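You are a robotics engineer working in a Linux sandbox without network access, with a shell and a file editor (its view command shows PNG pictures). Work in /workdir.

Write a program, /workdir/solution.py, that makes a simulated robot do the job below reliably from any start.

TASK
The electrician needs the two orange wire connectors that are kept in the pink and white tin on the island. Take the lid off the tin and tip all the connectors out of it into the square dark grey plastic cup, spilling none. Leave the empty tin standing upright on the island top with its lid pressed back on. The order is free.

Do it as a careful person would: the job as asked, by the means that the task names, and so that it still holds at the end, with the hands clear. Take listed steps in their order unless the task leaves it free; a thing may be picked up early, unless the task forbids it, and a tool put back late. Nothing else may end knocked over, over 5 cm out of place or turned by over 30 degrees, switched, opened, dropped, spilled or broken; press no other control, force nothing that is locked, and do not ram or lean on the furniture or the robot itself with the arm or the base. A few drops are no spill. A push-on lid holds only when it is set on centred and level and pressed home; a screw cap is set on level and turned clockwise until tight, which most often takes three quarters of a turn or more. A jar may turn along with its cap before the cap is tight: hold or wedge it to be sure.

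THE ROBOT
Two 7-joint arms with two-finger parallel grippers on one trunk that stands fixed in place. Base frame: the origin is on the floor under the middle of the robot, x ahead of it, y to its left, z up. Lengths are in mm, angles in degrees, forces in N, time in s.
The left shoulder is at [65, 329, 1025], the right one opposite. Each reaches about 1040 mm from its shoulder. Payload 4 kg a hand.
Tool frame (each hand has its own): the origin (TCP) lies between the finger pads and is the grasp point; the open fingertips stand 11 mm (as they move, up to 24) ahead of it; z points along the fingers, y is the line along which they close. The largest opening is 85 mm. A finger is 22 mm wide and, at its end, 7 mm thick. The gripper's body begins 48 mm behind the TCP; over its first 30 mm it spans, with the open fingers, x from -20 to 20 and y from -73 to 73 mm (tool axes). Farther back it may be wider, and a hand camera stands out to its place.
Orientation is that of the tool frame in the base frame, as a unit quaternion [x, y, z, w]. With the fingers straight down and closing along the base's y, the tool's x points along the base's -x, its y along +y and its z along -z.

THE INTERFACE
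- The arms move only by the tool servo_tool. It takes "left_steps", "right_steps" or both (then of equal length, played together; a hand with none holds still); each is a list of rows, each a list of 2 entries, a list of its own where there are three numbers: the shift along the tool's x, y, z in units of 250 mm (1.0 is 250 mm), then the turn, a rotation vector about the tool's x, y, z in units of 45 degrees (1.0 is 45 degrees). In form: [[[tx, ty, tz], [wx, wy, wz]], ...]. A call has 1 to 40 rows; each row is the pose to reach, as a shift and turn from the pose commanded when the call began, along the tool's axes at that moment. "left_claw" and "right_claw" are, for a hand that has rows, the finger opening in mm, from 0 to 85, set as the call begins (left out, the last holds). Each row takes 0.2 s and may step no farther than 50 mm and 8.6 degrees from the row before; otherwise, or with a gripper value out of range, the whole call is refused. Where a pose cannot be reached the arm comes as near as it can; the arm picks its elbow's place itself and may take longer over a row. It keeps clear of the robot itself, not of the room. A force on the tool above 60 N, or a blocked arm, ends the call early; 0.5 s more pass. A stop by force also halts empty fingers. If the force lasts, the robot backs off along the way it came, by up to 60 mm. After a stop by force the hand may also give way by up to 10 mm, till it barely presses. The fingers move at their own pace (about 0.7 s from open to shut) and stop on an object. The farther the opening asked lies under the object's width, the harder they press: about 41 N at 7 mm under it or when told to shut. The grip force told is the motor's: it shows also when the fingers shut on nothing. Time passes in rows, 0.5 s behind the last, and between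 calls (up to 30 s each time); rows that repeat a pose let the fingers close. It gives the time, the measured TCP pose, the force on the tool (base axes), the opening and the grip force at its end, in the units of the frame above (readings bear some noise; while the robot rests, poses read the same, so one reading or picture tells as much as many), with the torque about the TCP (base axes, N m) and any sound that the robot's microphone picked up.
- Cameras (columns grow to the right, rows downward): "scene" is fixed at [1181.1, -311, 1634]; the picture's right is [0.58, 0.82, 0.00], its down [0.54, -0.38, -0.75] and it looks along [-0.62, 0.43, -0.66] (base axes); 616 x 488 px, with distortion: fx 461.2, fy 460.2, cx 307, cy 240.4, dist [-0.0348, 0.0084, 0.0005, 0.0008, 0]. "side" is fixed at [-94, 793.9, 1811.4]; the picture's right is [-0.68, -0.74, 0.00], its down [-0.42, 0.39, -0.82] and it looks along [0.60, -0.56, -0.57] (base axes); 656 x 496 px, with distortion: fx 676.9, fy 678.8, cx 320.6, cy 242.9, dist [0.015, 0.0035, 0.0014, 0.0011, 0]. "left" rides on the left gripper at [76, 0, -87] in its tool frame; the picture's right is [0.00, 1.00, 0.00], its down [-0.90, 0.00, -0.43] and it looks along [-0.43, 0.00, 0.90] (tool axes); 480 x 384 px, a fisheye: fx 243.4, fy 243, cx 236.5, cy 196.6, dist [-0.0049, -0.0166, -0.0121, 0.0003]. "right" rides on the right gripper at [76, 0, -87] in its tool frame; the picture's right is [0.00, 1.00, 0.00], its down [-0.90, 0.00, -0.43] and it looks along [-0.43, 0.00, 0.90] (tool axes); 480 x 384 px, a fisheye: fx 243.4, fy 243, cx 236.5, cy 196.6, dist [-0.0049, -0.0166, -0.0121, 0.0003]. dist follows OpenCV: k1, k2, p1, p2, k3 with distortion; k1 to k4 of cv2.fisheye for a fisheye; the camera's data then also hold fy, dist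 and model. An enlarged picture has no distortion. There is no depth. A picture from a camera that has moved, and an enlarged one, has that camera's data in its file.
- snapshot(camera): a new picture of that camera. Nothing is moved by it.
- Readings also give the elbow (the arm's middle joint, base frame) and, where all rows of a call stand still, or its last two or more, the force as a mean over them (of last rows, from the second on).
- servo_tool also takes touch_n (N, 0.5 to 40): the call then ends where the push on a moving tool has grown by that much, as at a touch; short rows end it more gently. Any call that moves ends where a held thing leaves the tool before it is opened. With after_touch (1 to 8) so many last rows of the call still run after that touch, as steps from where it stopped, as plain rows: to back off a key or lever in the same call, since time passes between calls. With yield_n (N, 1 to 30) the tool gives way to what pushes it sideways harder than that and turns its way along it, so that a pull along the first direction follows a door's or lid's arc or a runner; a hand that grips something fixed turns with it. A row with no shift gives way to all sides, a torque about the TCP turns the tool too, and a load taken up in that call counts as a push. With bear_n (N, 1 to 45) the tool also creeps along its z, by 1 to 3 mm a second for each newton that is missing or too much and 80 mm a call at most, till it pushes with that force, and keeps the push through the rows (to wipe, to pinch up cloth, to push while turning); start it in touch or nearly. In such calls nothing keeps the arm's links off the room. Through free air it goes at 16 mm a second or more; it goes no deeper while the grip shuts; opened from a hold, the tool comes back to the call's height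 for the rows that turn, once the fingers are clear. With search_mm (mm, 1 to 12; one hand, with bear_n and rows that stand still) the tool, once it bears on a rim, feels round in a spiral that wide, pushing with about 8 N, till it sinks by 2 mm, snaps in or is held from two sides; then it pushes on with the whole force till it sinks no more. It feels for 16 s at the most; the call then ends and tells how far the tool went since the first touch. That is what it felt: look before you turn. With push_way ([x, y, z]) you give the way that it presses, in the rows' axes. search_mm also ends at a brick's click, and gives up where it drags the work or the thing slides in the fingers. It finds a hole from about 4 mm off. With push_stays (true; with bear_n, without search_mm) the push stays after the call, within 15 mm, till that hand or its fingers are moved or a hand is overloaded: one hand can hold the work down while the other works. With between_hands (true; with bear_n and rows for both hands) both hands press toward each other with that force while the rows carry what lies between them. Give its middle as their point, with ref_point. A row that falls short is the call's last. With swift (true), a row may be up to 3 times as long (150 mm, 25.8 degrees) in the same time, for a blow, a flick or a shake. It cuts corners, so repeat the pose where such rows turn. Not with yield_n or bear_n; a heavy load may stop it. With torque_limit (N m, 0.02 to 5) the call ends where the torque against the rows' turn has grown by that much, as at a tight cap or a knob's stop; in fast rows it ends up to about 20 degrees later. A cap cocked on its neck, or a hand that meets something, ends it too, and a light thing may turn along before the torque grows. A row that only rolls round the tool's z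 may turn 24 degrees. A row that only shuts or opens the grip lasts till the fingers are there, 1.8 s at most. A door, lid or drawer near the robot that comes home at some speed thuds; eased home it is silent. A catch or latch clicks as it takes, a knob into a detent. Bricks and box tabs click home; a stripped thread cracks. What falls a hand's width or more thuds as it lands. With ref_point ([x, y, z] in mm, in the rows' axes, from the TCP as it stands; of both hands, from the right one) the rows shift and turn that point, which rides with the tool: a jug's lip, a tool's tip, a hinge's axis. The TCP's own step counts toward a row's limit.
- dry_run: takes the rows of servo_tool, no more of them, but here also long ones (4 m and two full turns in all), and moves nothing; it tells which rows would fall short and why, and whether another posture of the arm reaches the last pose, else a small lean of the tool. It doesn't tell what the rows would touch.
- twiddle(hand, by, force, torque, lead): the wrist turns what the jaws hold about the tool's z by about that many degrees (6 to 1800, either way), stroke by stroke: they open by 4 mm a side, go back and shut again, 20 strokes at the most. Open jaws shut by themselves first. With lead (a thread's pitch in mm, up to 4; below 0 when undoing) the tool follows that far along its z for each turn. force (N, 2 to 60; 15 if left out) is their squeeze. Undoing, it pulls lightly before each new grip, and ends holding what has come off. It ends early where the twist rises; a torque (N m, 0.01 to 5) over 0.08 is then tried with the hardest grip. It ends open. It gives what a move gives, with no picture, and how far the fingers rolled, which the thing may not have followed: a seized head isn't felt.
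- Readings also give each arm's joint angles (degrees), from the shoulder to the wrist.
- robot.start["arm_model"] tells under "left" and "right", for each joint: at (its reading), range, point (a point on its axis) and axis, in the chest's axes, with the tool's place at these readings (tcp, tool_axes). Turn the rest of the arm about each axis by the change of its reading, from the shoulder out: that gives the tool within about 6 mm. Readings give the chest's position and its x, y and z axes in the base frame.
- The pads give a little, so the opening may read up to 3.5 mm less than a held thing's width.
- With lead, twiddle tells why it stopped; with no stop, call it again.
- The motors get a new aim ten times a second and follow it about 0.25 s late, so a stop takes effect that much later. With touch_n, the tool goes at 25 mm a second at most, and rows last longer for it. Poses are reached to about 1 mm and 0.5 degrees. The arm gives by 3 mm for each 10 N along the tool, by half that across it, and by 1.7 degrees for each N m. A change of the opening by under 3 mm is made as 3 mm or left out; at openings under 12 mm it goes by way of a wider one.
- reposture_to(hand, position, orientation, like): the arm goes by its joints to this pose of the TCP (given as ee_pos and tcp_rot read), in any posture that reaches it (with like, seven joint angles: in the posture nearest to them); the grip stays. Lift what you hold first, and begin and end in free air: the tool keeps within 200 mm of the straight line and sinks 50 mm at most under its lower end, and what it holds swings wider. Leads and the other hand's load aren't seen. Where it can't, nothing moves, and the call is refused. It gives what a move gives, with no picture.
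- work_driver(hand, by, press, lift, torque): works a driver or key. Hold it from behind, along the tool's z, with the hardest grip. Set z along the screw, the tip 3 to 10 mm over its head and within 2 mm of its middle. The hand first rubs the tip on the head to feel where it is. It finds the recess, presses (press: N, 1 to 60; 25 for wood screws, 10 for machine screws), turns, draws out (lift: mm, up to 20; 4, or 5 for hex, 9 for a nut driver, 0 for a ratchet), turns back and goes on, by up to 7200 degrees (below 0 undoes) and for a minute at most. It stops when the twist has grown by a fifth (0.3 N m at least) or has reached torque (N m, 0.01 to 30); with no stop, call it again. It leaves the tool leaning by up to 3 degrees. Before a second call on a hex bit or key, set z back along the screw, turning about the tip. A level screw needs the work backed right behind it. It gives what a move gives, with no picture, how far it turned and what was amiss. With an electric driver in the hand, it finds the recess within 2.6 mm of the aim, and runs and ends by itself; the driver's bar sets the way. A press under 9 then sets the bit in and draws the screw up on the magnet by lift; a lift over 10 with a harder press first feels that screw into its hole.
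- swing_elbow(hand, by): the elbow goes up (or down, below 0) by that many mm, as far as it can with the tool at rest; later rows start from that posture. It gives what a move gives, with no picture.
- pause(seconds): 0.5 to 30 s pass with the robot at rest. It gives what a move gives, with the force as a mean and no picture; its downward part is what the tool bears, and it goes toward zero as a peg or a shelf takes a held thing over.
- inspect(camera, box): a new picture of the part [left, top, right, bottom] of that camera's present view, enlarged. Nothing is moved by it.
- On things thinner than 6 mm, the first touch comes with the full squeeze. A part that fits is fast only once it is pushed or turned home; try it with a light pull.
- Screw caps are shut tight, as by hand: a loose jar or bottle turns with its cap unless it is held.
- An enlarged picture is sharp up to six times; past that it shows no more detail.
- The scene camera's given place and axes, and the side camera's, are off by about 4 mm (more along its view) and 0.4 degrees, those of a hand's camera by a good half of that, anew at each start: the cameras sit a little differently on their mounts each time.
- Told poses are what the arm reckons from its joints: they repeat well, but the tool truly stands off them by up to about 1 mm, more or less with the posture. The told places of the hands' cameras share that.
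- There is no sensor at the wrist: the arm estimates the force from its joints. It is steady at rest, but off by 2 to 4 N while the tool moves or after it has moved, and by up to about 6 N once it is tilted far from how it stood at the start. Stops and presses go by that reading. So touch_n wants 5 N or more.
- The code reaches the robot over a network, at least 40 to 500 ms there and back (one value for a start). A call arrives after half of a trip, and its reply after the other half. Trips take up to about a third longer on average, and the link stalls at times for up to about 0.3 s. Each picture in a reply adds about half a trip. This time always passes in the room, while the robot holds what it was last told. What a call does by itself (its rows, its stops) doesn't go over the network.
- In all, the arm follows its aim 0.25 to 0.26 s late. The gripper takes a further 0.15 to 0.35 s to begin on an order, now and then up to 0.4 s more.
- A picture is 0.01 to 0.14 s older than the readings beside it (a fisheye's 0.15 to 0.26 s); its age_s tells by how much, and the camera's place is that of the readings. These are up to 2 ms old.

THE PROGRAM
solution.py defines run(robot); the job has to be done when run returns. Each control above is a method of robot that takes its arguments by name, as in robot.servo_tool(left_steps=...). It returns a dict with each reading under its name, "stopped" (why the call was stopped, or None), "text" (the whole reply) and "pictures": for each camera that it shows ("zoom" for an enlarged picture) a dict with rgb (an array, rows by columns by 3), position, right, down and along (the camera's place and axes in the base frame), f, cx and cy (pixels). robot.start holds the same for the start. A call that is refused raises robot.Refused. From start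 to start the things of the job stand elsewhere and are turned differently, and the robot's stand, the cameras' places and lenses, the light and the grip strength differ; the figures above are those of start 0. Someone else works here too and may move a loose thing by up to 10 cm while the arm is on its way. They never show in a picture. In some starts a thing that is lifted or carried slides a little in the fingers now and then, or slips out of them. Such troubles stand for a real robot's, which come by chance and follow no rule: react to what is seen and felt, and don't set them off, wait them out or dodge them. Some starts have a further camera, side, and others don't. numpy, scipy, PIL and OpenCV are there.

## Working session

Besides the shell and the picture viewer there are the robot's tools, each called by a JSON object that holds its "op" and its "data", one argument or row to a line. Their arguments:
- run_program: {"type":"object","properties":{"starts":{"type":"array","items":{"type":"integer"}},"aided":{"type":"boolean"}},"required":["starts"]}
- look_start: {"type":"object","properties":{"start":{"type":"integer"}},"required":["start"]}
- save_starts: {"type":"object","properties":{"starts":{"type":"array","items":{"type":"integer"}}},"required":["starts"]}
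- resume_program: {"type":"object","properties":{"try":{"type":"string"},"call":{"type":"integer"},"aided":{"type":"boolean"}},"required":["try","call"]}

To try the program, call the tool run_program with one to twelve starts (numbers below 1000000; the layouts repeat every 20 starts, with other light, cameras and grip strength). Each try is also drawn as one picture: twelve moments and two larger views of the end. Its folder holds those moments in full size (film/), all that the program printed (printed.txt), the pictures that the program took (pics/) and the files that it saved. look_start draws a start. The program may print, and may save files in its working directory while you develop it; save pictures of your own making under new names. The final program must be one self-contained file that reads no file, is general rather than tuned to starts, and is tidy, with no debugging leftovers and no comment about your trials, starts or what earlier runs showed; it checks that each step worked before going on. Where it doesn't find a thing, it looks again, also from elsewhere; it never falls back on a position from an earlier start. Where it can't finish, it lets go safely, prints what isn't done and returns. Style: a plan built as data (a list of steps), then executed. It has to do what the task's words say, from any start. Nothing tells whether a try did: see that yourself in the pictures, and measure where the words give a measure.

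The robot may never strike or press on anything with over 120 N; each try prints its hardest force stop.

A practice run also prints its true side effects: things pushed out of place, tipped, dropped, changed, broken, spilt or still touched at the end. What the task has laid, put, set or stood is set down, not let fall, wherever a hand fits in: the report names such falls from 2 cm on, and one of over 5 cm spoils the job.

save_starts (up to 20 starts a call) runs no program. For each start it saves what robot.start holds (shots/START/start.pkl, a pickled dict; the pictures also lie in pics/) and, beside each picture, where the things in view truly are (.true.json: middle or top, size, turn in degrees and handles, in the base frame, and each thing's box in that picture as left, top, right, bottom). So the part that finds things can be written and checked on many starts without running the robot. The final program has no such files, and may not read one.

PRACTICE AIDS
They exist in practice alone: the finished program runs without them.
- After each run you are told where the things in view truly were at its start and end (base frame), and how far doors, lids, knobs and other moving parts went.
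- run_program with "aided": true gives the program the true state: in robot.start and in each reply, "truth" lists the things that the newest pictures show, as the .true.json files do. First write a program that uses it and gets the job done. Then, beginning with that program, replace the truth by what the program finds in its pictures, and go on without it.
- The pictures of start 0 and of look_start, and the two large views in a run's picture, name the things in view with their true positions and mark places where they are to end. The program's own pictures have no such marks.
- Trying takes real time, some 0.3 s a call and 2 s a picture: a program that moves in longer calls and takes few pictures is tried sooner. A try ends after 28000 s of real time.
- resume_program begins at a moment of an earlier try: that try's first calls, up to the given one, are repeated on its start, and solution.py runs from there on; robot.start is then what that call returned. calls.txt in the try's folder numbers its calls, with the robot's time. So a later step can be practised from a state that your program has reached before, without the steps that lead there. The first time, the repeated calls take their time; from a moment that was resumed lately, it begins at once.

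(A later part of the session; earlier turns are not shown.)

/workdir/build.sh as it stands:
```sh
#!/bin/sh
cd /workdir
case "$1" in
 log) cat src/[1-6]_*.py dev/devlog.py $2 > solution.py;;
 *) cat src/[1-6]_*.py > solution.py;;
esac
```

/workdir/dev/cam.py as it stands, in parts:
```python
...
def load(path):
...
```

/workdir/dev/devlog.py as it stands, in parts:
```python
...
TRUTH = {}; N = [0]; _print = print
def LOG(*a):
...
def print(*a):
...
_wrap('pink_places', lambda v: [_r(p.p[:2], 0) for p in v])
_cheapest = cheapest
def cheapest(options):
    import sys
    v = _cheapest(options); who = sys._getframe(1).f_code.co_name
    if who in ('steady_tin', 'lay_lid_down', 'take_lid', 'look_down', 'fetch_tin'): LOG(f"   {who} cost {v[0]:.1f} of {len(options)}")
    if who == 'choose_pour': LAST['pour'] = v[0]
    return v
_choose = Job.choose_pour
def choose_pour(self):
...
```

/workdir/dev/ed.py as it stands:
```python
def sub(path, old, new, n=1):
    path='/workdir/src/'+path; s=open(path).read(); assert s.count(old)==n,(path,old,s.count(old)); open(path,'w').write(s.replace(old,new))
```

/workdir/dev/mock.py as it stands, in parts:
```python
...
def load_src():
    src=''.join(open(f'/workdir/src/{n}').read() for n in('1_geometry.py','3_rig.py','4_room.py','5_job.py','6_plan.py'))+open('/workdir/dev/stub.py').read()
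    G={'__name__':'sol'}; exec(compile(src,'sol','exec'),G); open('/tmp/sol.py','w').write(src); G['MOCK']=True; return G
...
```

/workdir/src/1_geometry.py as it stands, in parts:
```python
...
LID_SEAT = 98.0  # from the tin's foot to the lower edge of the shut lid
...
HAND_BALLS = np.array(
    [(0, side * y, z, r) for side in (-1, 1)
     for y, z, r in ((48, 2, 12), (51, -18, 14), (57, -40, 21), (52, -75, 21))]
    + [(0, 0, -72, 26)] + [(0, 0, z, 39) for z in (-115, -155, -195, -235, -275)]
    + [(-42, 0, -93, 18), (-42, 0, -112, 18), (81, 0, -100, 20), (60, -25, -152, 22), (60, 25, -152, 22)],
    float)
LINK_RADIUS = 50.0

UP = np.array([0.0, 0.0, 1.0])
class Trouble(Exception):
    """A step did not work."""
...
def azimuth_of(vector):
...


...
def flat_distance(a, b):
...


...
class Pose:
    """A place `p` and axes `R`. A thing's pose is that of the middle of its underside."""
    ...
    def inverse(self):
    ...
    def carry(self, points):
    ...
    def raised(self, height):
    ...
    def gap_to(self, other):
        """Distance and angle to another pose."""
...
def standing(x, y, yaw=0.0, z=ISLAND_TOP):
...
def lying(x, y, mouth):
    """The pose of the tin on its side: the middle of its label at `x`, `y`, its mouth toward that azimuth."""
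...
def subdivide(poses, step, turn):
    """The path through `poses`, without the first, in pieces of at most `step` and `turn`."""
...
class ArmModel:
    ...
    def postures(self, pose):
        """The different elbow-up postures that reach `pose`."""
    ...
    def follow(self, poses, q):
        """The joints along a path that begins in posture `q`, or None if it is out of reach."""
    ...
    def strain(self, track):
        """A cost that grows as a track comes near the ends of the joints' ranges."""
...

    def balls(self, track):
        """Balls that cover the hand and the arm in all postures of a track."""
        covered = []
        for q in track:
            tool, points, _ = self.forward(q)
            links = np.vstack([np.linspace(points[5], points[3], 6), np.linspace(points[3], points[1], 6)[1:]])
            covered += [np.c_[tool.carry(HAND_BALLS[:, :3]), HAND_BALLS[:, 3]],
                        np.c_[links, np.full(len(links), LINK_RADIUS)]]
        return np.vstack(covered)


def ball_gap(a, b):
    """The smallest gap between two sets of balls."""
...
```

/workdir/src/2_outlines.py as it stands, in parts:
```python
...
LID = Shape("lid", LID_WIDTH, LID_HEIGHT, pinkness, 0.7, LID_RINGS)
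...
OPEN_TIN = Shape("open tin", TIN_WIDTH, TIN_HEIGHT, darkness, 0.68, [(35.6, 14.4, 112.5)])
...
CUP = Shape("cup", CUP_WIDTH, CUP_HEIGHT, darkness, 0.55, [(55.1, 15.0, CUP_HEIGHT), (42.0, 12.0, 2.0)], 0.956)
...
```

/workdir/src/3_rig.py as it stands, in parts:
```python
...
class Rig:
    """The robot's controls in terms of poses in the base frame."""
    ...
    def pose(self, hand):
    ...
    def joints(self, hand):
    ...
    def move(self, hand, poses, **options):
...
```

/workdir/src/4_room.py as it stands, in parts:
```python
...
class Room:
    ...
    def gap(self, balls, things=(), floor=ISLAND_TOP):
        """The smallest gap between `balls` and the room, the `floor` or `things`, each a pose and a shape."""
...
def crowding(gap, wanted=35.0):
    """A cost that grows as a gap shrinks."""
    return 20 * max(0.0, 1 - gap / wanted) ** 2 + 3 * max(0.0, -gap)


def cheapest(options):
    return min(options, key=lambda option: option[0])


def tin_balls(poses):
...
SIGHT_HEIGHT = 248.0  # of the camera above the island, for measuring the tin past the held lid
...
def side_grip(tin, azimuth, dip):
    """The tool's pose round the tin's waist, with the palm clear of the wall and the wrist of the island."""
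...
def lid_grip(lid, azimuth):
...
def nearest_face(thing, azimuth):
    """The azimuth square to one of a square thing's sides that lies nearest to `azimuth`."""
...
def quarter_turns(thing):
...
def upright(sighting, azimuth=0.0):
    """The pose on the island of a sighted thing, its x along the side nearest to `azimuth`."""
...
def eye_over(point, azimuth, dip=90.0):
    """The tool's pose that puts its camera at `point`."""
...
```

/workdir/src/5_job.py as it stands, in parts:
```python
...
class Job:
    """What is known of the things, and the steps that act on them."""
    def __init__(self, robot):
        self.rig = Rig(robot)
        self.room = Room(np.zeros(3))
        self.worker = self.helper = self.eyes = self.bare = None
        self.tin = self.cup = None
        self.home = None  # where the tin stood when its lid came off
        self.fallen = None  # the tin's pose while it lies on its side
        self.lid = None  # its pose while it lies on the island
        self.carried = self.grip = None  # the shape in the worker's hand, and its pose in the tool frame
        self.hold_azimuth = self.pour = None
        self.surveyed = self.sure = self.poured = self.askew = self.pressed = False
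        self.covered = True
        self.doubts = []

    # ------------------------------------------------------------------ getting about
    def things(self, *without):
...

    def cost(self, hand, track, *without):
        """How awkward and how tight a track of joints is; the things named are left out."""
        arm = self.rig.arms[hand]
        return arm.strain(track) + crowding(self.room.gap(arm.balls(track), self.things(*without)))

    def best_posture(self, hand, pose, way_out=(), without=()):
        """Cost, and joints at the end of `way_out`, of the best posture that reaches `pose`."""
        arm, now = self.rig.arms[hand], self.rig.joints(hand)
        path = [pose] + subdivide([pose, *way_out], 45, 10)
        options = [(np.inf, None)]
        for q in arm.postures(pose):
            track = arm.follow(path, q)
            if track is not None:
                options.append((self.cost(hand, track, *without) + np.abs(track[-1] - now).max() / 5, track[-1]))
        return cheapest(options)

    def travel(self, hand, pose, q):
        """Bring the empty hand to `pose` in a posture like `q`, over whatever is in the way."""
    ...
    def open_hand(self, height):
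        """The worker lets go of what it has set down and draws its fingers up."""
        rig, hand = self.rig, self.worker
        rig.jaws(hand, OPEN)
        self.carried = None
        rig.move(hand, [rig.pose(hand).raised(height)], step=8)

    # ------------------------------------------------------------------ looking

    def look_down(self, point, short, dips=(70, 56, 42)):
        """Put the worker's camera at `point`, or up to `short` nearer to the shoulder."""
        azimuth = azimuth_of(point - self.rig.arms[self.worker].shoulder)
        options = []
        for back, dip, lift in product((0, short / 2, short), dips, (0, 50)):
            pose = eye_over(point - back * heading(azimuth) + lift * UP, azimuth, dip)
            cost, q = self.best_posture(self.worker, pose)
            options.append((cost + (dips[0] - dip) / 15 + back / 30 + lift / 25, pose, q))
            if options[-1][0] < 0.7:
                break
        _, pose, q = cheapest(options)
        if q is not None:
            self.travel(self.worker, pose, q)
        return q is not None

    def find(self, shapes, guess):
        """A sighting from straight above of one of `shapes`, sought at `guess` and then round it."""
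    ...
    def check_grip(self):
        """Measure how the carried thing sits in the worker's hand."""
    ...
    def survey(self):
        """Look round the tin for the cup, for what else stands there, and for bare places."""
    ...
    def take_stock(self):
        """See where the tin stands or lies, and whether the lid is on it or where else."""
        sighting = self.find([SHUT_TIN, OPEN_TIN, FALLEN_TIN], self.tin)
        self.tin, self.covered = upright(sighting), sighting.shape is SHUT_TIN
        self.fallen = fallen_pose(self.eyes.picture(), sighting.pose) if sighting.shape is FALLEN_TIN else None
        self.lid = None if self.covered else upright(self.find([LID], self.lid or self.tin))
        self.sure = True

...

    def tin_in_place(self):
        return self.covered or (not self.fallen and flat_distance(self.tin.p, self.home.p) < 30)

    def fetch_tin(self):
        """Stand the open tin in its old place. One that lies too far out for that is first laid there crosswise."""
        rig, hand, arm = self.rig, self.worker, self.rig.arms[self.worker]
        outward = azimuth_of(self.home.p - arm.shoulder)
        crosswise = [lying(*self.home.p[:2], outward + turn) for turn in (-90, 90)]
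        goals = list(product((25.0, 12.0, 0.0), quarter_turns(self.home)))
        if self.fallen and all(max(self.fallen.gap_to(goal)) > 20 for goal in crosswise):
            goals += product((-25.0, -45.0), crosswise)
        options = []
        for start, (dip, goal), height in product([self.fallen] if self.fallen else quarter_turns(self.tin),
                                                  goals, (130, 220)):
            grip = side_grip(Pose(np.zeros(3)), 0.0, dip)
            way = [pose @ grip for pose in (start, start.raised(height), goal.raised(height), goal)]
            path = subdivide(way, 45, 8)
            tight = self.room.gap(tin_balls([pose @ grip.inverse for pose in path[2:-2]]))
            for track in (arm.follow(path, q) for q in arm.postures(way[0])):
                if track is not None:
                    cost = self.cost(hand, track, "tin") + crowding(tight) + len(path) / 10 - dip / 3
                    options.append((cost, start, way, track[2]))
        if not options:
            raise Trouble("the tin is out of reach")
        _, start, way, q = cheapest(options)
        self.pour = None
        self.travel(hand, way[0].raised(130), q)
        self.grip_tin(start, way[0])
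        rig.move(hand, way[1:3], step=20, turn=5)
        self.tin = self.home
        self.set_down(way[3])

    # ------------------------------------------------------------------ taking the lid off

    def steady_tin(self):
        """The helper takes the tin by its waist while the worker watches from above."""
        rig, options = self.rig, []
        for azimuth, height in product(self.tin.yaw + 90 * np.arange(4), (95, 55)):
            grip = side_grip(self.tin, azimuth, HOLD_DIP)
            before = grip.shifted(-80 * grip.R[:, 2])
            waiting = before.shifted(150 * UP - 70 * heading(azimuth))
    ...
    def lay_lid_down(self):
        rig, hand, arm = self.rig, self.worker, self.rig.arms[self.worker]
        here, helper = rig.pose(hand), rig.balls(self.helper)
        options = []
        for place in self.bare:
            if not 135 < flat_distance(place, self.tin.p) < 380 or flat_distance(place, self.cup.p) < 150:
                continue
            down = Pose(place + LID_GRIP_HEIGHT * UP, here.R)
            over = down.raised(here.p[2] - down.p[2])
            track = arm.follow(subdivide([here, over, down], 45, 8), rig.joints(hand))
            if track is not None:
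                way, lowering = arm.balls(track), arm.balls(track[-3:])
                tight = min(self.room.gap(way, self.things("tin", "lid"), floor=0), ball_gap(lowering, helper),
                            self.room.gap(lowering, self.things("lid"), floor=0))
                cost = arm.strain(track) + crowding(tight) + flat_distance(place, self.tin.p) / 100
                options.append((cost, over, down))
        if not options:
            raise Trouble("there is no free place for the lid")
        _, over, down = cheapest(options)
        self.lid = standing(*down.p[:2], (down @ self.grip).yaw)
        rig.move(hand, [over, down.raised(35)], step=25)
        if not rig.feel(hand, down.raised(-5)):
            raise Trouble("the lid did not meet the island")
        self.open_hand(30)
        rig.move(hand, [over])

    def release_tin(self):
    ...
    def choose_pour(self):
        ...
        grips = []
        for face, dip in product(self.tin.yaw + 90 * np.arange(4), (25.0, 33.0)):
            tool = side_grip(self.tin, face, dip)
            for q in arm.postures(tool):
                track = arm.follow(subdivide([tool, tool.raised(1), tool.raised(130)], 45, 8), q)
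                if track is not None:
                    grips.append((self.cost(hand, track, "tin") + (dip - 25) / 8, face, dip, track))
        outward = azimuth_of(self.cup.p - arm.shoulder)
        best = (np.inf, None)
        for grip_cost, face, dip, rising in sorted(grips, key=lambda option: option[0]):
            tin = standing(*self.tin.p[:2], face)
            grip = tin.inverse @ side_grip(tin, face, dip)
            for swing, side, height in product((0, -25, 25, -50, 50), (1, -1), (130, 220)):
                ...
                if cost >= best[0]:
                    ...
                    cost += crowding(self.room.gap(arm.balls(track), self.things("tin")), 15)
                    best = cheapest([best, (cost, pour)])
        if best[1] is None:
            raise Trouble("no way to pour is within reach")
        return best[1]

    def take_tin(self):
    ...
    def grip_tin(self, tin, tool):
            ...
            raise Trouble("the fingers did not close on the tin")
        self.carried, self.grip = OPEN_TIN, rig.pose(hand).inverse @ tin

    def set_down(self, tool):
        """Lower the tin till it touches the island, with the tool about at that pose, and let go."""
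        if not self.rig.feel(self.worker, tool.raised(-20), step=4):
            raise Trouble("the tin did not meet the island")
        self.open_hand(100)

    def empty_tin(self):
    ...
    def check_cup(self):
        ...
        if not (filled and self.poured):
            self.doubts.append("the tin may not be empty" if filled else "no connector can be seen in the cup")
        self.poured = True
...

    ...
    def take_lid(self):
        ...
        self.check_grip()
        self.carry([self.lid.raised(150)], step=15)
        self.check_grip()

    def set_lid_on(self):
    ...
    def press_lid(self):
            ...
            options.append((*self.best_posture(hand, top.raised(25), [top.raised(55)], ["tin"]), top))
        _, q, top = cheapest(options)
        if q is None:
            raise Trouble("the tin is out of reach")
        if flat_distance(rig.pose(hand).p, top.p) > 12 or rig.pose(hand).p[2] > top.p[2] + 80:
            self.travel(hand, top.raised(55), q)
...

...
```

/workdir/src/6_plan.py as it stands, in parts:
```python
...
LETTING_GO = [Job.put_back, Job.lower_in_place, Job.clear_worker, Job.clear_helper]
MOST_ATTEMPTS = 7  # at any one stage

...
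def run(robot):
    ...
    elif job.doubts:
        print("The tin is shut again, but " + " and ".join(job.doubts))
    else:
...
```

```bash
cd /workdir/dev; cat > /tmp/e4.py <<'E'
import sys,re; sys.path.insert(0,'/workdir/dev')
from ed import sub
sub('1_geometry.py','''LINK_RADIUS = 50.0
''','''LID_BALLS = [(x, y, 2, 14) for x in (-27, 27) for y in (-27, 0, 27)]  # these cover the gripped lid
LINK_RADIUS = 50.0
''')
sub('1_geometry.py','''    def balls(self, track):
        """Balls that cover the hand and the arm in all postures of a track."""
        covered = []
''','''    def balls(self, track, load=()):
        """Balls that cover the arm, the hand and its `load` in all postures of a track."""
        hand, covered = np.vstack([HAND_BALLS, *load]), []
''')
sub('1_geometry.py','''            covered += [np.c_[tool.carry(HAND_BALLS[:, :3]), HAND_BALLS[:, 3]],
                        np.c_[links, np.full(len(links), LINK_RADIUS)]]
''','''            covered += [np.c_[tool.carry(hand[:, :3]), hand[:, 3]], np.c_[links, np.full(len(links), LINK_RADIUS)]]
''')
sub('4_room.py','''    """A cost that grows as a gap shrinks."""
    return 20 * max(0.0, 1 - gap / wanted) ** 2 + 3 * max(0.0, -gap)


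def cheapest(options):
    return min(options, key=lambda option: option[0])
''','''    """A cost that grows as a gap shrinks. The shapes are drawn large, so a slight overlap is not ruled out."""
    return 20 * max(0.0, 1 - gap / wanted) ** 2 + 3 * max(0.0, -gap) if gap > -15 else np.inf


def cost_of(option):
    return option[0]


def cheapest(options, lack):
    """What follows the cost in the best of `options`. If none can be done, `lack` is the trouble."""
    cost, *choice = min(options, key=cost_of, default=[np.inf])
    if np.isinf(cost):
        raise Trouble(lack)
    return choice
''')
J='5_job.py'
sub(J,'''    def cost(self, hand, track, *without):
        """How awkward and how tight a track of joints is; the things named are left out."""
        arm = self.rig.arms[hand]
        return arm.strain(track) + crowding(self.room.gap(arm.balls(track), self.things(*without)))
''','''    def cost(self, hand, track, *without, load=()):
        """How awkward and how tight a track of joints is; the things named are left out."""
        if track is None:
            return np.inf
        arm = self.rig.arms[hand]
        return arm.strain(track) + crowding(self.room.gap(arm.balls(track, load), self.things(*without)))
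''')
sub(J,'''track[-1]))
        return cheapest(options)
''','''track[-1]))
        return min(options, key=cost_of)
''')
sub(J,'''        _, pose, q = cheapest(options)
''','''        _, pose, q = min(options, key=cost_of)
''')
s=open('/workdir/src/'+J).read()
a=s.index('    def tin_in_place('); b=s.index('    # ------------------------------------------------------------------ taking the lid off')
s=s[:a]+'''    def tin_in_place(self):
        astray = self.fallen or flat_distance(self.tin.p, self.home.p) > 15 or (self.poured and not self.settled)
        return self.covered or not astray

    def fetch_tin(self):
        """Stand the open tin in its old place. One that lies too far out for that is first laid there crosswise."""
        rig, hand, arm = self.rig, self.worker, self.rig.arms[self.worker]
        self.cup, self.pour = upright(self.find([CUP], self.cup)), None
        outward = azimuth_of(self.home.p - arm.shoulder)
        crosswise = [lying(*self.home.p[:2], outward + turn) for turn in (-90, 90)]
        goals = dict.fromkeys((25, 12, 0), quarter_turns(self.home))
        if self.fallen and all(max(self.fallen.gap_to(goal)) > 20 for goal in crosswise):
            goals |= dict.fromkeys((-25, -45), crosswise)
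        options = []
        for start, dip in product([self.fallen] if self.fallen else quarter_turns(self.tin), goals):
            grip = side_grip(Pose(np.zeros(3)), 0, dip)
            for q, goal, height in product(arm.postures(start.raised(130) @ grip), goals[dip], (40, 130, 220)):
                way = [start.raised(130), start, start.raised(height), goal.raised(height), goal, goal.raised(100)]
                way = [pose @ grip for pose in way]
                path = subdivide(way, 45, 10)
                aloft = tin_balls([pose @ grip.inverse for pose in subdivide(way[2:4], 30, 10)])
                cost = self.cost(hand, arm.follow(path, q), "tin") + crowding(self.room.gap(aloft, self.things("tin")))
                options.append((cost + len(path) / 4 - dip / 3, start, way, q))
        start, way, q = cheapest(options, "there is no way to take the tin where it is")
        self.travel(hand, way[0], q)
        self.grip_tin(start, way[1])
        rig.move(hand, way[2:4], step=20, turn=5)
        self.tin = self.home
        self.set_down(way[4])

'''+s[b:]
open('/workdir/src/'+J,'w').write(s)
sub(J,'''        self.lid = None if self.covered else upright(self.find([LID], self.lid or self.tin))
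''','''        if self.fallen and not self.poured:
            self.doubts.add("the tin fell over before it was emptied, so a connector may be spilt")
        self.lid = None if self.covered else upright(self.find([LID], self.lid or self.tin))
''')
sub(J,'''        self.covered = True
        self.doubts = []
''','''        self.covered = self.settled = True
        self.doubts = set()
''')
sub(J,'self.doubts.append(','self.doubts.add(')
sub('6_plan.py','" and ".join(job.doubts)','"; ".join(sorted(job.doubts))')
sub('6_plan.py','MOST_ATTEMPTS = 7','MOST_ATTEMPTS = 8')
sub(J,'''rig.pose(hand).inverse @ tin
''','''rig.pose(hand).inverse @ tin
        self.settled = False
''')
sub(J,'''            raise Trouble("the tin did not meet the island")
''','''            raise Trouble("the tin did not meet the island")
        self.settled = True
''')
sub(J,'''        if not options:
            raise Trouble("the two hands cannot both reach the tin")
        _, self.hold_azimuth, waiting, hold_q, watch, top_q = cheapest(options)
''','''        self.hold_azimuth, waiting, hold_q, watch, top_q = cheapest(options, "the two hands cannot both reach the tin")
''')
# laying the lid down
sub(J,'''        for place in self.bare:
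''','''        for place, rise in product(self.bare, (0, 70)):
''')
sub(J,'''            over = down.raised(here.p[2] - down.p[2])
            track = arm.follow(subdivide([here, over, down], 45, 8), rig.joints(hand))
            if track is not None:
                way, lowering = arm.balls(track), arm.balls(track[-3:])
                tight = min(self.room.gap(way, self.things("tin", "lid"), floor=0), ball_gap(lowering, helper),
                            self.room.gap(lowering, self.things("lid"), floor=0))
                cost = arm.strain(track) + crowding(tight) + flat_distance(place, self.tin.p) / 100
                options.append((cost, over, down))
        if not options:
            raise Trouble("there is no free place for the lid")
        _, over, down = cheapest(options)
        self.lid = standing(*down.p[:2], (down @ self.grip).yaw)
        rig.move(hand, [over, down.raised(35)], step=25)
''','''            way = [here.raised(rise), down.raised(here.p[2] + rise - down.p[2])]
            track = arm.follow(subdivide([here, *way, down], 30, 8), rig.joints(hand))
            if track is not None:
                swept, lowering = arm.balls(track, LID_BALLS), arm.balls(track[-4:], LID_BALLS)
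                tight = min(self.room.gap(swept, self.things("tin", "lid"), floor=0), ball_gap(lowering, helper),
                            self.room.gap(lowering, self.things("lid"), floor=0))
                cost = arm.strain(track) + crowding(tight) + flat_distance(place, self.tin.p) / 100 + rise / 25
                options.append((cost, way, down))
        way, down = cheapest(options, "there is no free place for the lid")
        self.lid = standing(*down.p[:2], (down @ self.grip).yaw)
        rig.move(hand, [*way, down.raised(35)], step=25)
''')
sub(J,'''        rig.move(hand, [over])
''','''        rig.move(hand, way[1:])
''')
sub(J,'''        best = (np.inf, None)
        for grip_cost, face, dip, rising in sorted(grips, key=lambda option: option[0]):
''','''        best = (np.inf, None)
        for grip_cost, face, dip, rising in sorted(grips, key=cost_of):
''')
sub(J,'''                    best = cheapest([best, (cost, pour)])
        if best[1] is None:
            raise Trouble("no way to pour is within reach")
        return best[1]
''','''                    best = min(best, (cost, pour), key=cost_of)
        return cheapest([best], "no way to pour is within reach")[0]
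''')
sub(J,'''        rig, hand = self.rig, self.worker
        options = []
        for azimuth in self.lid.yaw + 90 * np.arange(4):
            grip = lid_grip(self.lid, azimuth)
            onto = lid_grip(self.tin.raised(LID_SEAT), nearest_face(self.tin, azimuth))
            sight = eye_over(self.tin.p + SIGHT_HEIGHT * UP, onto.yaw)
            cost, q = self.best_posture(hand, grip.raised(35), [grip.raised(150)], ["lid"])
            options.append((cost + self.best_posture(hand, onto, [onto.raised(50), sight], ["tin"])[0], azimuth, q))
        cost, azimuth, q = cheapest(options)
        if not np.isfinite(cost):
            raise Trouble("the lid is out of reach")
''','''        """Pick the lid up and bring it to where the camera sees the tin past it."""
        rig, hand, arm = self.rig, self.worker, self.rig.arms[self.worker]
        options = []
        for azimuth in self.lid.yaw + 90 * np.arange(4):
            grip = lid_grip(self.lid, azimuth)
            onto = lid_grip(self.tin.raised(LID_SEAT), nearest_face(self.tin, azimuth))
            sight = eye_over(self.tin.p + SIGHT_HEIGHT * UP, onto.yaw)
            cost, q = self.best_posture(hand, grip.raised(35), [grip.raised(150)], ["lid"])
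            for rise in (0, 70) if q is not None else ():
                way = [grip.raised(150 + rise), sight.raised(rise)]
                track = arm.follow(subdivide([grip.raised(150), *way, sight, onto.raised(45), onto], 30, 8), q)
                options.append((cost + self.cost(hand, track, "tin", "lid", load=LID_BALLS) + rise / 25, azimuth, way, q))
        azimuth, way, q = cheapest(options, "there is no way to take the lid to the tin")
''')
sub(J,'''        self.carry([self.lid.raised(150)], step=15)
        self.check_grip()
''','''        rig.move(hand, way[:1], step=15)
        self.check_grip()
        rig.move(hand, way[1:], step=25)
''')
sub(J,'''        _, q, top = cheapest(options)
        if q is None:
            raise Trouble("the tin is out of reach")
''','''        q, top = cheapest(options, "the tin is out of reach")
''')
E
python /tmp/e4.py; python - <<'E'
s=open('/workdir/dev/devlog.py').read()
a=s.index('_cheapest = cheapest'); b=s.index('_choose = Job')
s=s[:a]+'''_cheapest = cheapest
def cheapest(options, lack):
    import sys
    who = sys._getframe(1).f_code.co_name; c = min([o[0] for o in options], default=np.inf)
    if who == 'choose_pour': LAST['pour'] = c
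    else: LOG(f"   {who} cost {c:.1f} of {len(options)} cpu={_time.process_time():.0f}")
    return _cheapest(options, lack)
'''+s[b:]
s+='''
# true clearance of the hand and its load from the things that are not part of the job
JOB = []
_job_init = Job.__init__
def job_init(self, robot): _job_init(self, robot); JOB.append(self)
Job.__init__ = job_init
_glide = Rig.glide
def glide(self, hand, poses, **k):
    import sys
    job = JOB[0]; poses = list(poses); path = subdivide([self.pose(hand)] + poses, 10, 4)
    B = np.vstack([HAND_BALLS] + ([LID_BALLS] if job.carried is LID and hand == job.worker else []))
    balls = np.vstack([np.c_[p.carry(B[:, :3]), B[:, 3]] for p in path])
    if job.carried is OPEN_TIN and hand == job.worker: balls = np.vstack([balls, tin_balls([p @ job.grip for p in path])])
    for n, t in TRUTH.items():
        if 'size' not in t or 'centre' not in t or n in ('tea tin', 'lid') or 'conn' in n or 'island' in n or t['centre'][2] < 890: continue
        L = standing(*t['centre'][:2], t['yaw']).inverse.carry(balls[:, :3]); h = np.array(t['size']) / 2
        parts = [(h[:2], t['centre'][2] + h[2] - 890)] if 'glue' not in n else [(h[:2], 130), (np.array([14, 14]), 160), (np.array([5, 5]), 185)]
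        g = min((np.hypot(np.linalg.norm(np.maximum(np.abs(L[:, :2]) - a + min(a) * .5, 0), axis=1).clip(min(a) * .5) - min(a) * .5, np.maximum(L[:, 2] - top, 0)) - balls[:, 3]).min() for a, top in parts)
        if g < 22:
            f = sys._getframe(1)
            while f.f_code.co_name in ('move', 'feel', 'carry'): f = f.f_back
            LOG(f"   NEAR {n} {g:.0f} in {f.f_code.co_name}")
    return _glide(self, hand, poses, **k)
Rig.glide = glide
'''
open('/workdir/dev/devlog.py','w').write(s)
E
cd ..; ./build.sh log; python -c "import solution"; python - <<'E'
import pickle
_,t=pickle.load(open('/workdir/runs/013_start123/survey.pkl','rb'))
for n,x in t.items(): print(n,x.get('centre'),x.get('size'),x.get('yaw'))
E
cat dev/mock.py | head -60; cat dev/summ.py
```

```text
tea tin [630.0, 282.0, 946.0] [74.0, 74.0, 113.0] 90.0
parts cup [905.0, 295.0, 932.0] [105.0, 100.0, 85.0] 12.0
island top None [2200.0, 920.0] 90.0
first clipboard clip [597.0, -304.0, 908.0] None None
clipboard [577.0, -163.0, 896.0] [230.0, 320.0, 12.0] -172.0
fitting list [575.0, -145.0, 893.0] None None
lid [630.0, 282.0, 997.0] [82.0, 82.0, 18.0] 90.0
glue bottle [688.0, 377.0, 982.0] [76.0, 46.0, 185.0] 55.0
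tape measure [793.0, 389.0, 929.0] [86.0, 44.0, 78.0] 80.0
red tape measure hook [797.0, 410.0, 901.0] None None
island pan unit upper drawer [648.0, 222.0, 775.0] None None
"""Kinematic mock of the robot, for reach and clearance checks."""
import pickle,glob,json,sys,time,numpy as np
from scipy.spatial.transform import Rotation
def load_src():
    src=''.join(open(f'/workdir/src/{n}').read() for n in('1_geometry.py','3_rig.py','4_room.py','5_job.py','6_plan.py'))+open('/workdir/dev/stub.py').read()
    G={'__name__':'sol'}; exec(compile(src,'sol','exec'),G); open('/tmp/sol.py','w').write(src); G['MOCK']=True; return G
G=load_src(); Pose,standing,UP=G['Pose'],G['standing'],G['UP']
S=G['Shape']
class Robot:
    class Refused(Exception): pass
    def __init__(s,k,rng=None):
        s.start=pickle.load(open(f'/workdir/shots/{k}/start.pkl','rb'))
        T={}
        for f in glob.glob(f'/workdir/shots/{k}/pics/*.true.json'):
            d=json.load(open(f))
            for x in (d if isinstance(d,list) else d.get('things',[])): T[x['name']]=x
        s.T=T; P=lambda n:standing(*T[n]['centre'][:2],T[n]['yaw'])
        s.tin,s.cup=P('tea tin'),P('parts cup')
        I=standing(*T['island top']['top'][:2],T['island top']['yaw']-90)
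        s.glue=I@standing(-312,427,0,0); s.tape=I@standing(-207,439,0,0); s.glue.p[2]=s.tape.p[2]=890
        if rng is not None:
            while 1:
                d=rng.uniform(50,100)*G['heading'](rng.uniform(0,360)); t,c=s.tin,s.cup
                if rng.random()<.6: t=t.shifted(d).spun(rng.uniform(-20,20))
                else: c=c.shifted(d)
                fd=G['flat_distance']
                if fd(t.p,c.p)>135 and min(fd(a.p,b.p) for a in(t,c) for b in(s.glue,s.tape))>110 and I.inverse.carry(t.p)[0]>-500 and I.inverse.carry(t.p)[1]>95: break
            s.tin,s.cup=t,c
        s.lid=s.tin.raised(98)
        s.arms={h:G['ArmModel'](s.start,h) for h in('left','right')}
        s.q={h:np.radians(s.start[h+'_joint angles']) for h in s.arms}; s.w={h:85.2 for h in s.arms}; s.held={h:None for h in s.arms}
        s.t=0; s.gap=1e9; s.agap=1e9; s.repost=0; s.calls=0; s.short=0; s.margin=1e9
        s.start=dict(s.start,**s.reply())
    def reply(s,stopped=None):
        r={'stopped':stopped,'text':'','time_s':round(s.t,1)}
        for h in s.arms:
            P=s.arms[h].forward(s.q[h])[0]
            r.update({h+'_ee_pos':P.p.round(1).tolist(),h+'_tcp_rot':Rotation.from_matrix(P.R).as_quat(),h+'_joint angles':np.degrees(s.q[h]),h+'_gripper_width':s.w[h],h+'_finger_force':40 if s.held[h] else 0,h+'_moment':[0,0,0],h+'_ft_force':[0,0,0]})
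        e=lambda n,P,h:dict(name=n,centre=P.carry((0,0,h/2)),yaw=P.yaw,tilt=0,foot_top_z=[P.p[2],0])
        r['truth']=[e('tea tin',s.tin,113),e('lid',s.lid,18),e('parts cup',s.cup,85),e('glue bottle',s.glue,185),e('tape measure',s.tape,78),s.T['island top']]
        return r
    def check(s,h):
        b=s.arms[h].balls([s.q[h]]); R=G['Room'].__new__(G['Room']); R.corner=np.zeros(3); R.field=np.full((2,2,2),1e4)
        b=b[b[:,2]-b[:,3]>905]
        g=R.gap(b,[(s.glue,S('',130,60)),(s.glue,S('',185,24)),(s.tape,S('',78,70)),(s.cup,S('',85,110))])
        if g<s.gap: s.gap=g; s.where=(round(s.t),h,s.arms[h].forward(s.q[h])[0].p.round())
        s.agap=min(s.agap,G['ball_gap'](b,s.arms['left' if h=='right' else 'right'].balls([s.q['left' if h=='right' else 'right']])))
        s.margin=min(s.margin,np.degrees(np.minimum(s.q[h]-s.arms[h].low,s.arms[h].high-s.q[h]).min()))
    def servo_tool(s,touch_n=None,bear_n=None,**a):
        h='left' if 'left_steps' in a else 'right'; arm=s.arms[h]; P0=arm.forward(s.q[h])[0]; s.calls+=1
        c=a.get(h+'_claw')
        if c is not None:
            s.held[h]=None; s.w[h]=c+.2
            if 50<c<80:
                n='lid' if np.linalg.norm(P0.p-s.lid.p)<20 else 'tin' if np.linalg.norm(P0.p-s.tin.p-56*UP)<25 else None
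                if n: s.held[h]=(n,P0.inverse@getattr(s,n)); s.w[h]=81.6 if n=='lid' else 73.5
        last=P0
        assert len(a[h+'_steps'])<=40
        for t,w in a[h+'_steps']:
            P=P0@Pose(np.array(t)*250,Rotation.from_rotvec(np.array(w)*45,degrees=True).as_matrix()); s.t+=.2
import sys,glob,re,json,numpy as np
for d in sorted(glob.glob(f'/workdir/runs/{sys.argv[1]}*')):
    L=open(d+'/log.txt').read(); out=[d.split('/')[-1]]
    q={}
    for m in re.finditer(r'locate ([a-z ]+): .* q=([\d.]+)',L): q[m[1]]=min(q.get(m[1],1),float(m[2]))
    out.append('q '+' '.join(f'{k[:2]}{v*100:.0f}' for k,v in q.items()))
    out.append('pad '+','.join(re.findall(r'pad_offset: (\S+)',L)))
    out.append('cost '+' '.join(a[:3]+b for a,b in re.findall(r'(steady_tin|lay_lid_down|take_lid|pour) cost (\S+)',L)))
    out.append('rep%d'%L.count(' rep ')); out.append('none%d'%L.count('NONE'))
    out.append('or '+','.join(re.findall(r'orange_share: (\S+)',L)))
    ch=[(m[1][:2],json.loads(m[2])) for m in re.finditer(r'in_hand ([a-z ]+): change=(\S+)',L)]
    out.append('slides '+' '.join(f'{n}{np.round(c).astype(int).tolist()}'.replace(' ','') for n,c in ch if np.abs(c).max()>4.5))
    step=''; ev=[]
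    for l in L.split('\n'):
        if l.startswith('STEP'): step=l.split()[1]
        m=re.search(r'q=\[[^]]*\] (.*?) ([a-z,]*) \|',l)
        if m:
            z=re.search(r'p=\[[^,]*,[^,]*,([^]]*)\]',l)[1]
            if m[2]: ev.append(f'{step[:5]}:{m[2]}')
            if m[1] and ('as much as' not in m[1] or step not in('lay_lid_down','stand_tin','press_lid')): ev.append(f'{step[:7]}@{z}' + ('' if 'as much as' in m[1] else '!'+m[1][28:70]))
        if l.startswith(('Could','While','Not done','The tin')): ev.append('**'+l.split(': ')[-1][:50])
    print(' | '.join(out)); print('     ',' '.join(ev))
```

```bash
cd /workdir; ls; cat build.sh; wc -l src/*.py; ./build.sh log; python -c "import solution"
```

```text
__pycache__
build.sh
dev
pics
runs
shots
solution.py
src
start0
#!/bin/sh
cd /workdir
case "$1" in
 log) cat src/[1-6]_*.py dev/devlog.py $2 > solution.py;;
 *) cat src/[1-6]_*.py > solution.py;;
esac
  260 src/1_geometry.py
  176 src/2_outlines.py
   93 src/2_scene.py
  141 src/3_rig.py
  115 src/4_room.py
  548 src/5_job.py
   51 src/6_plan.py
 1384 total
```

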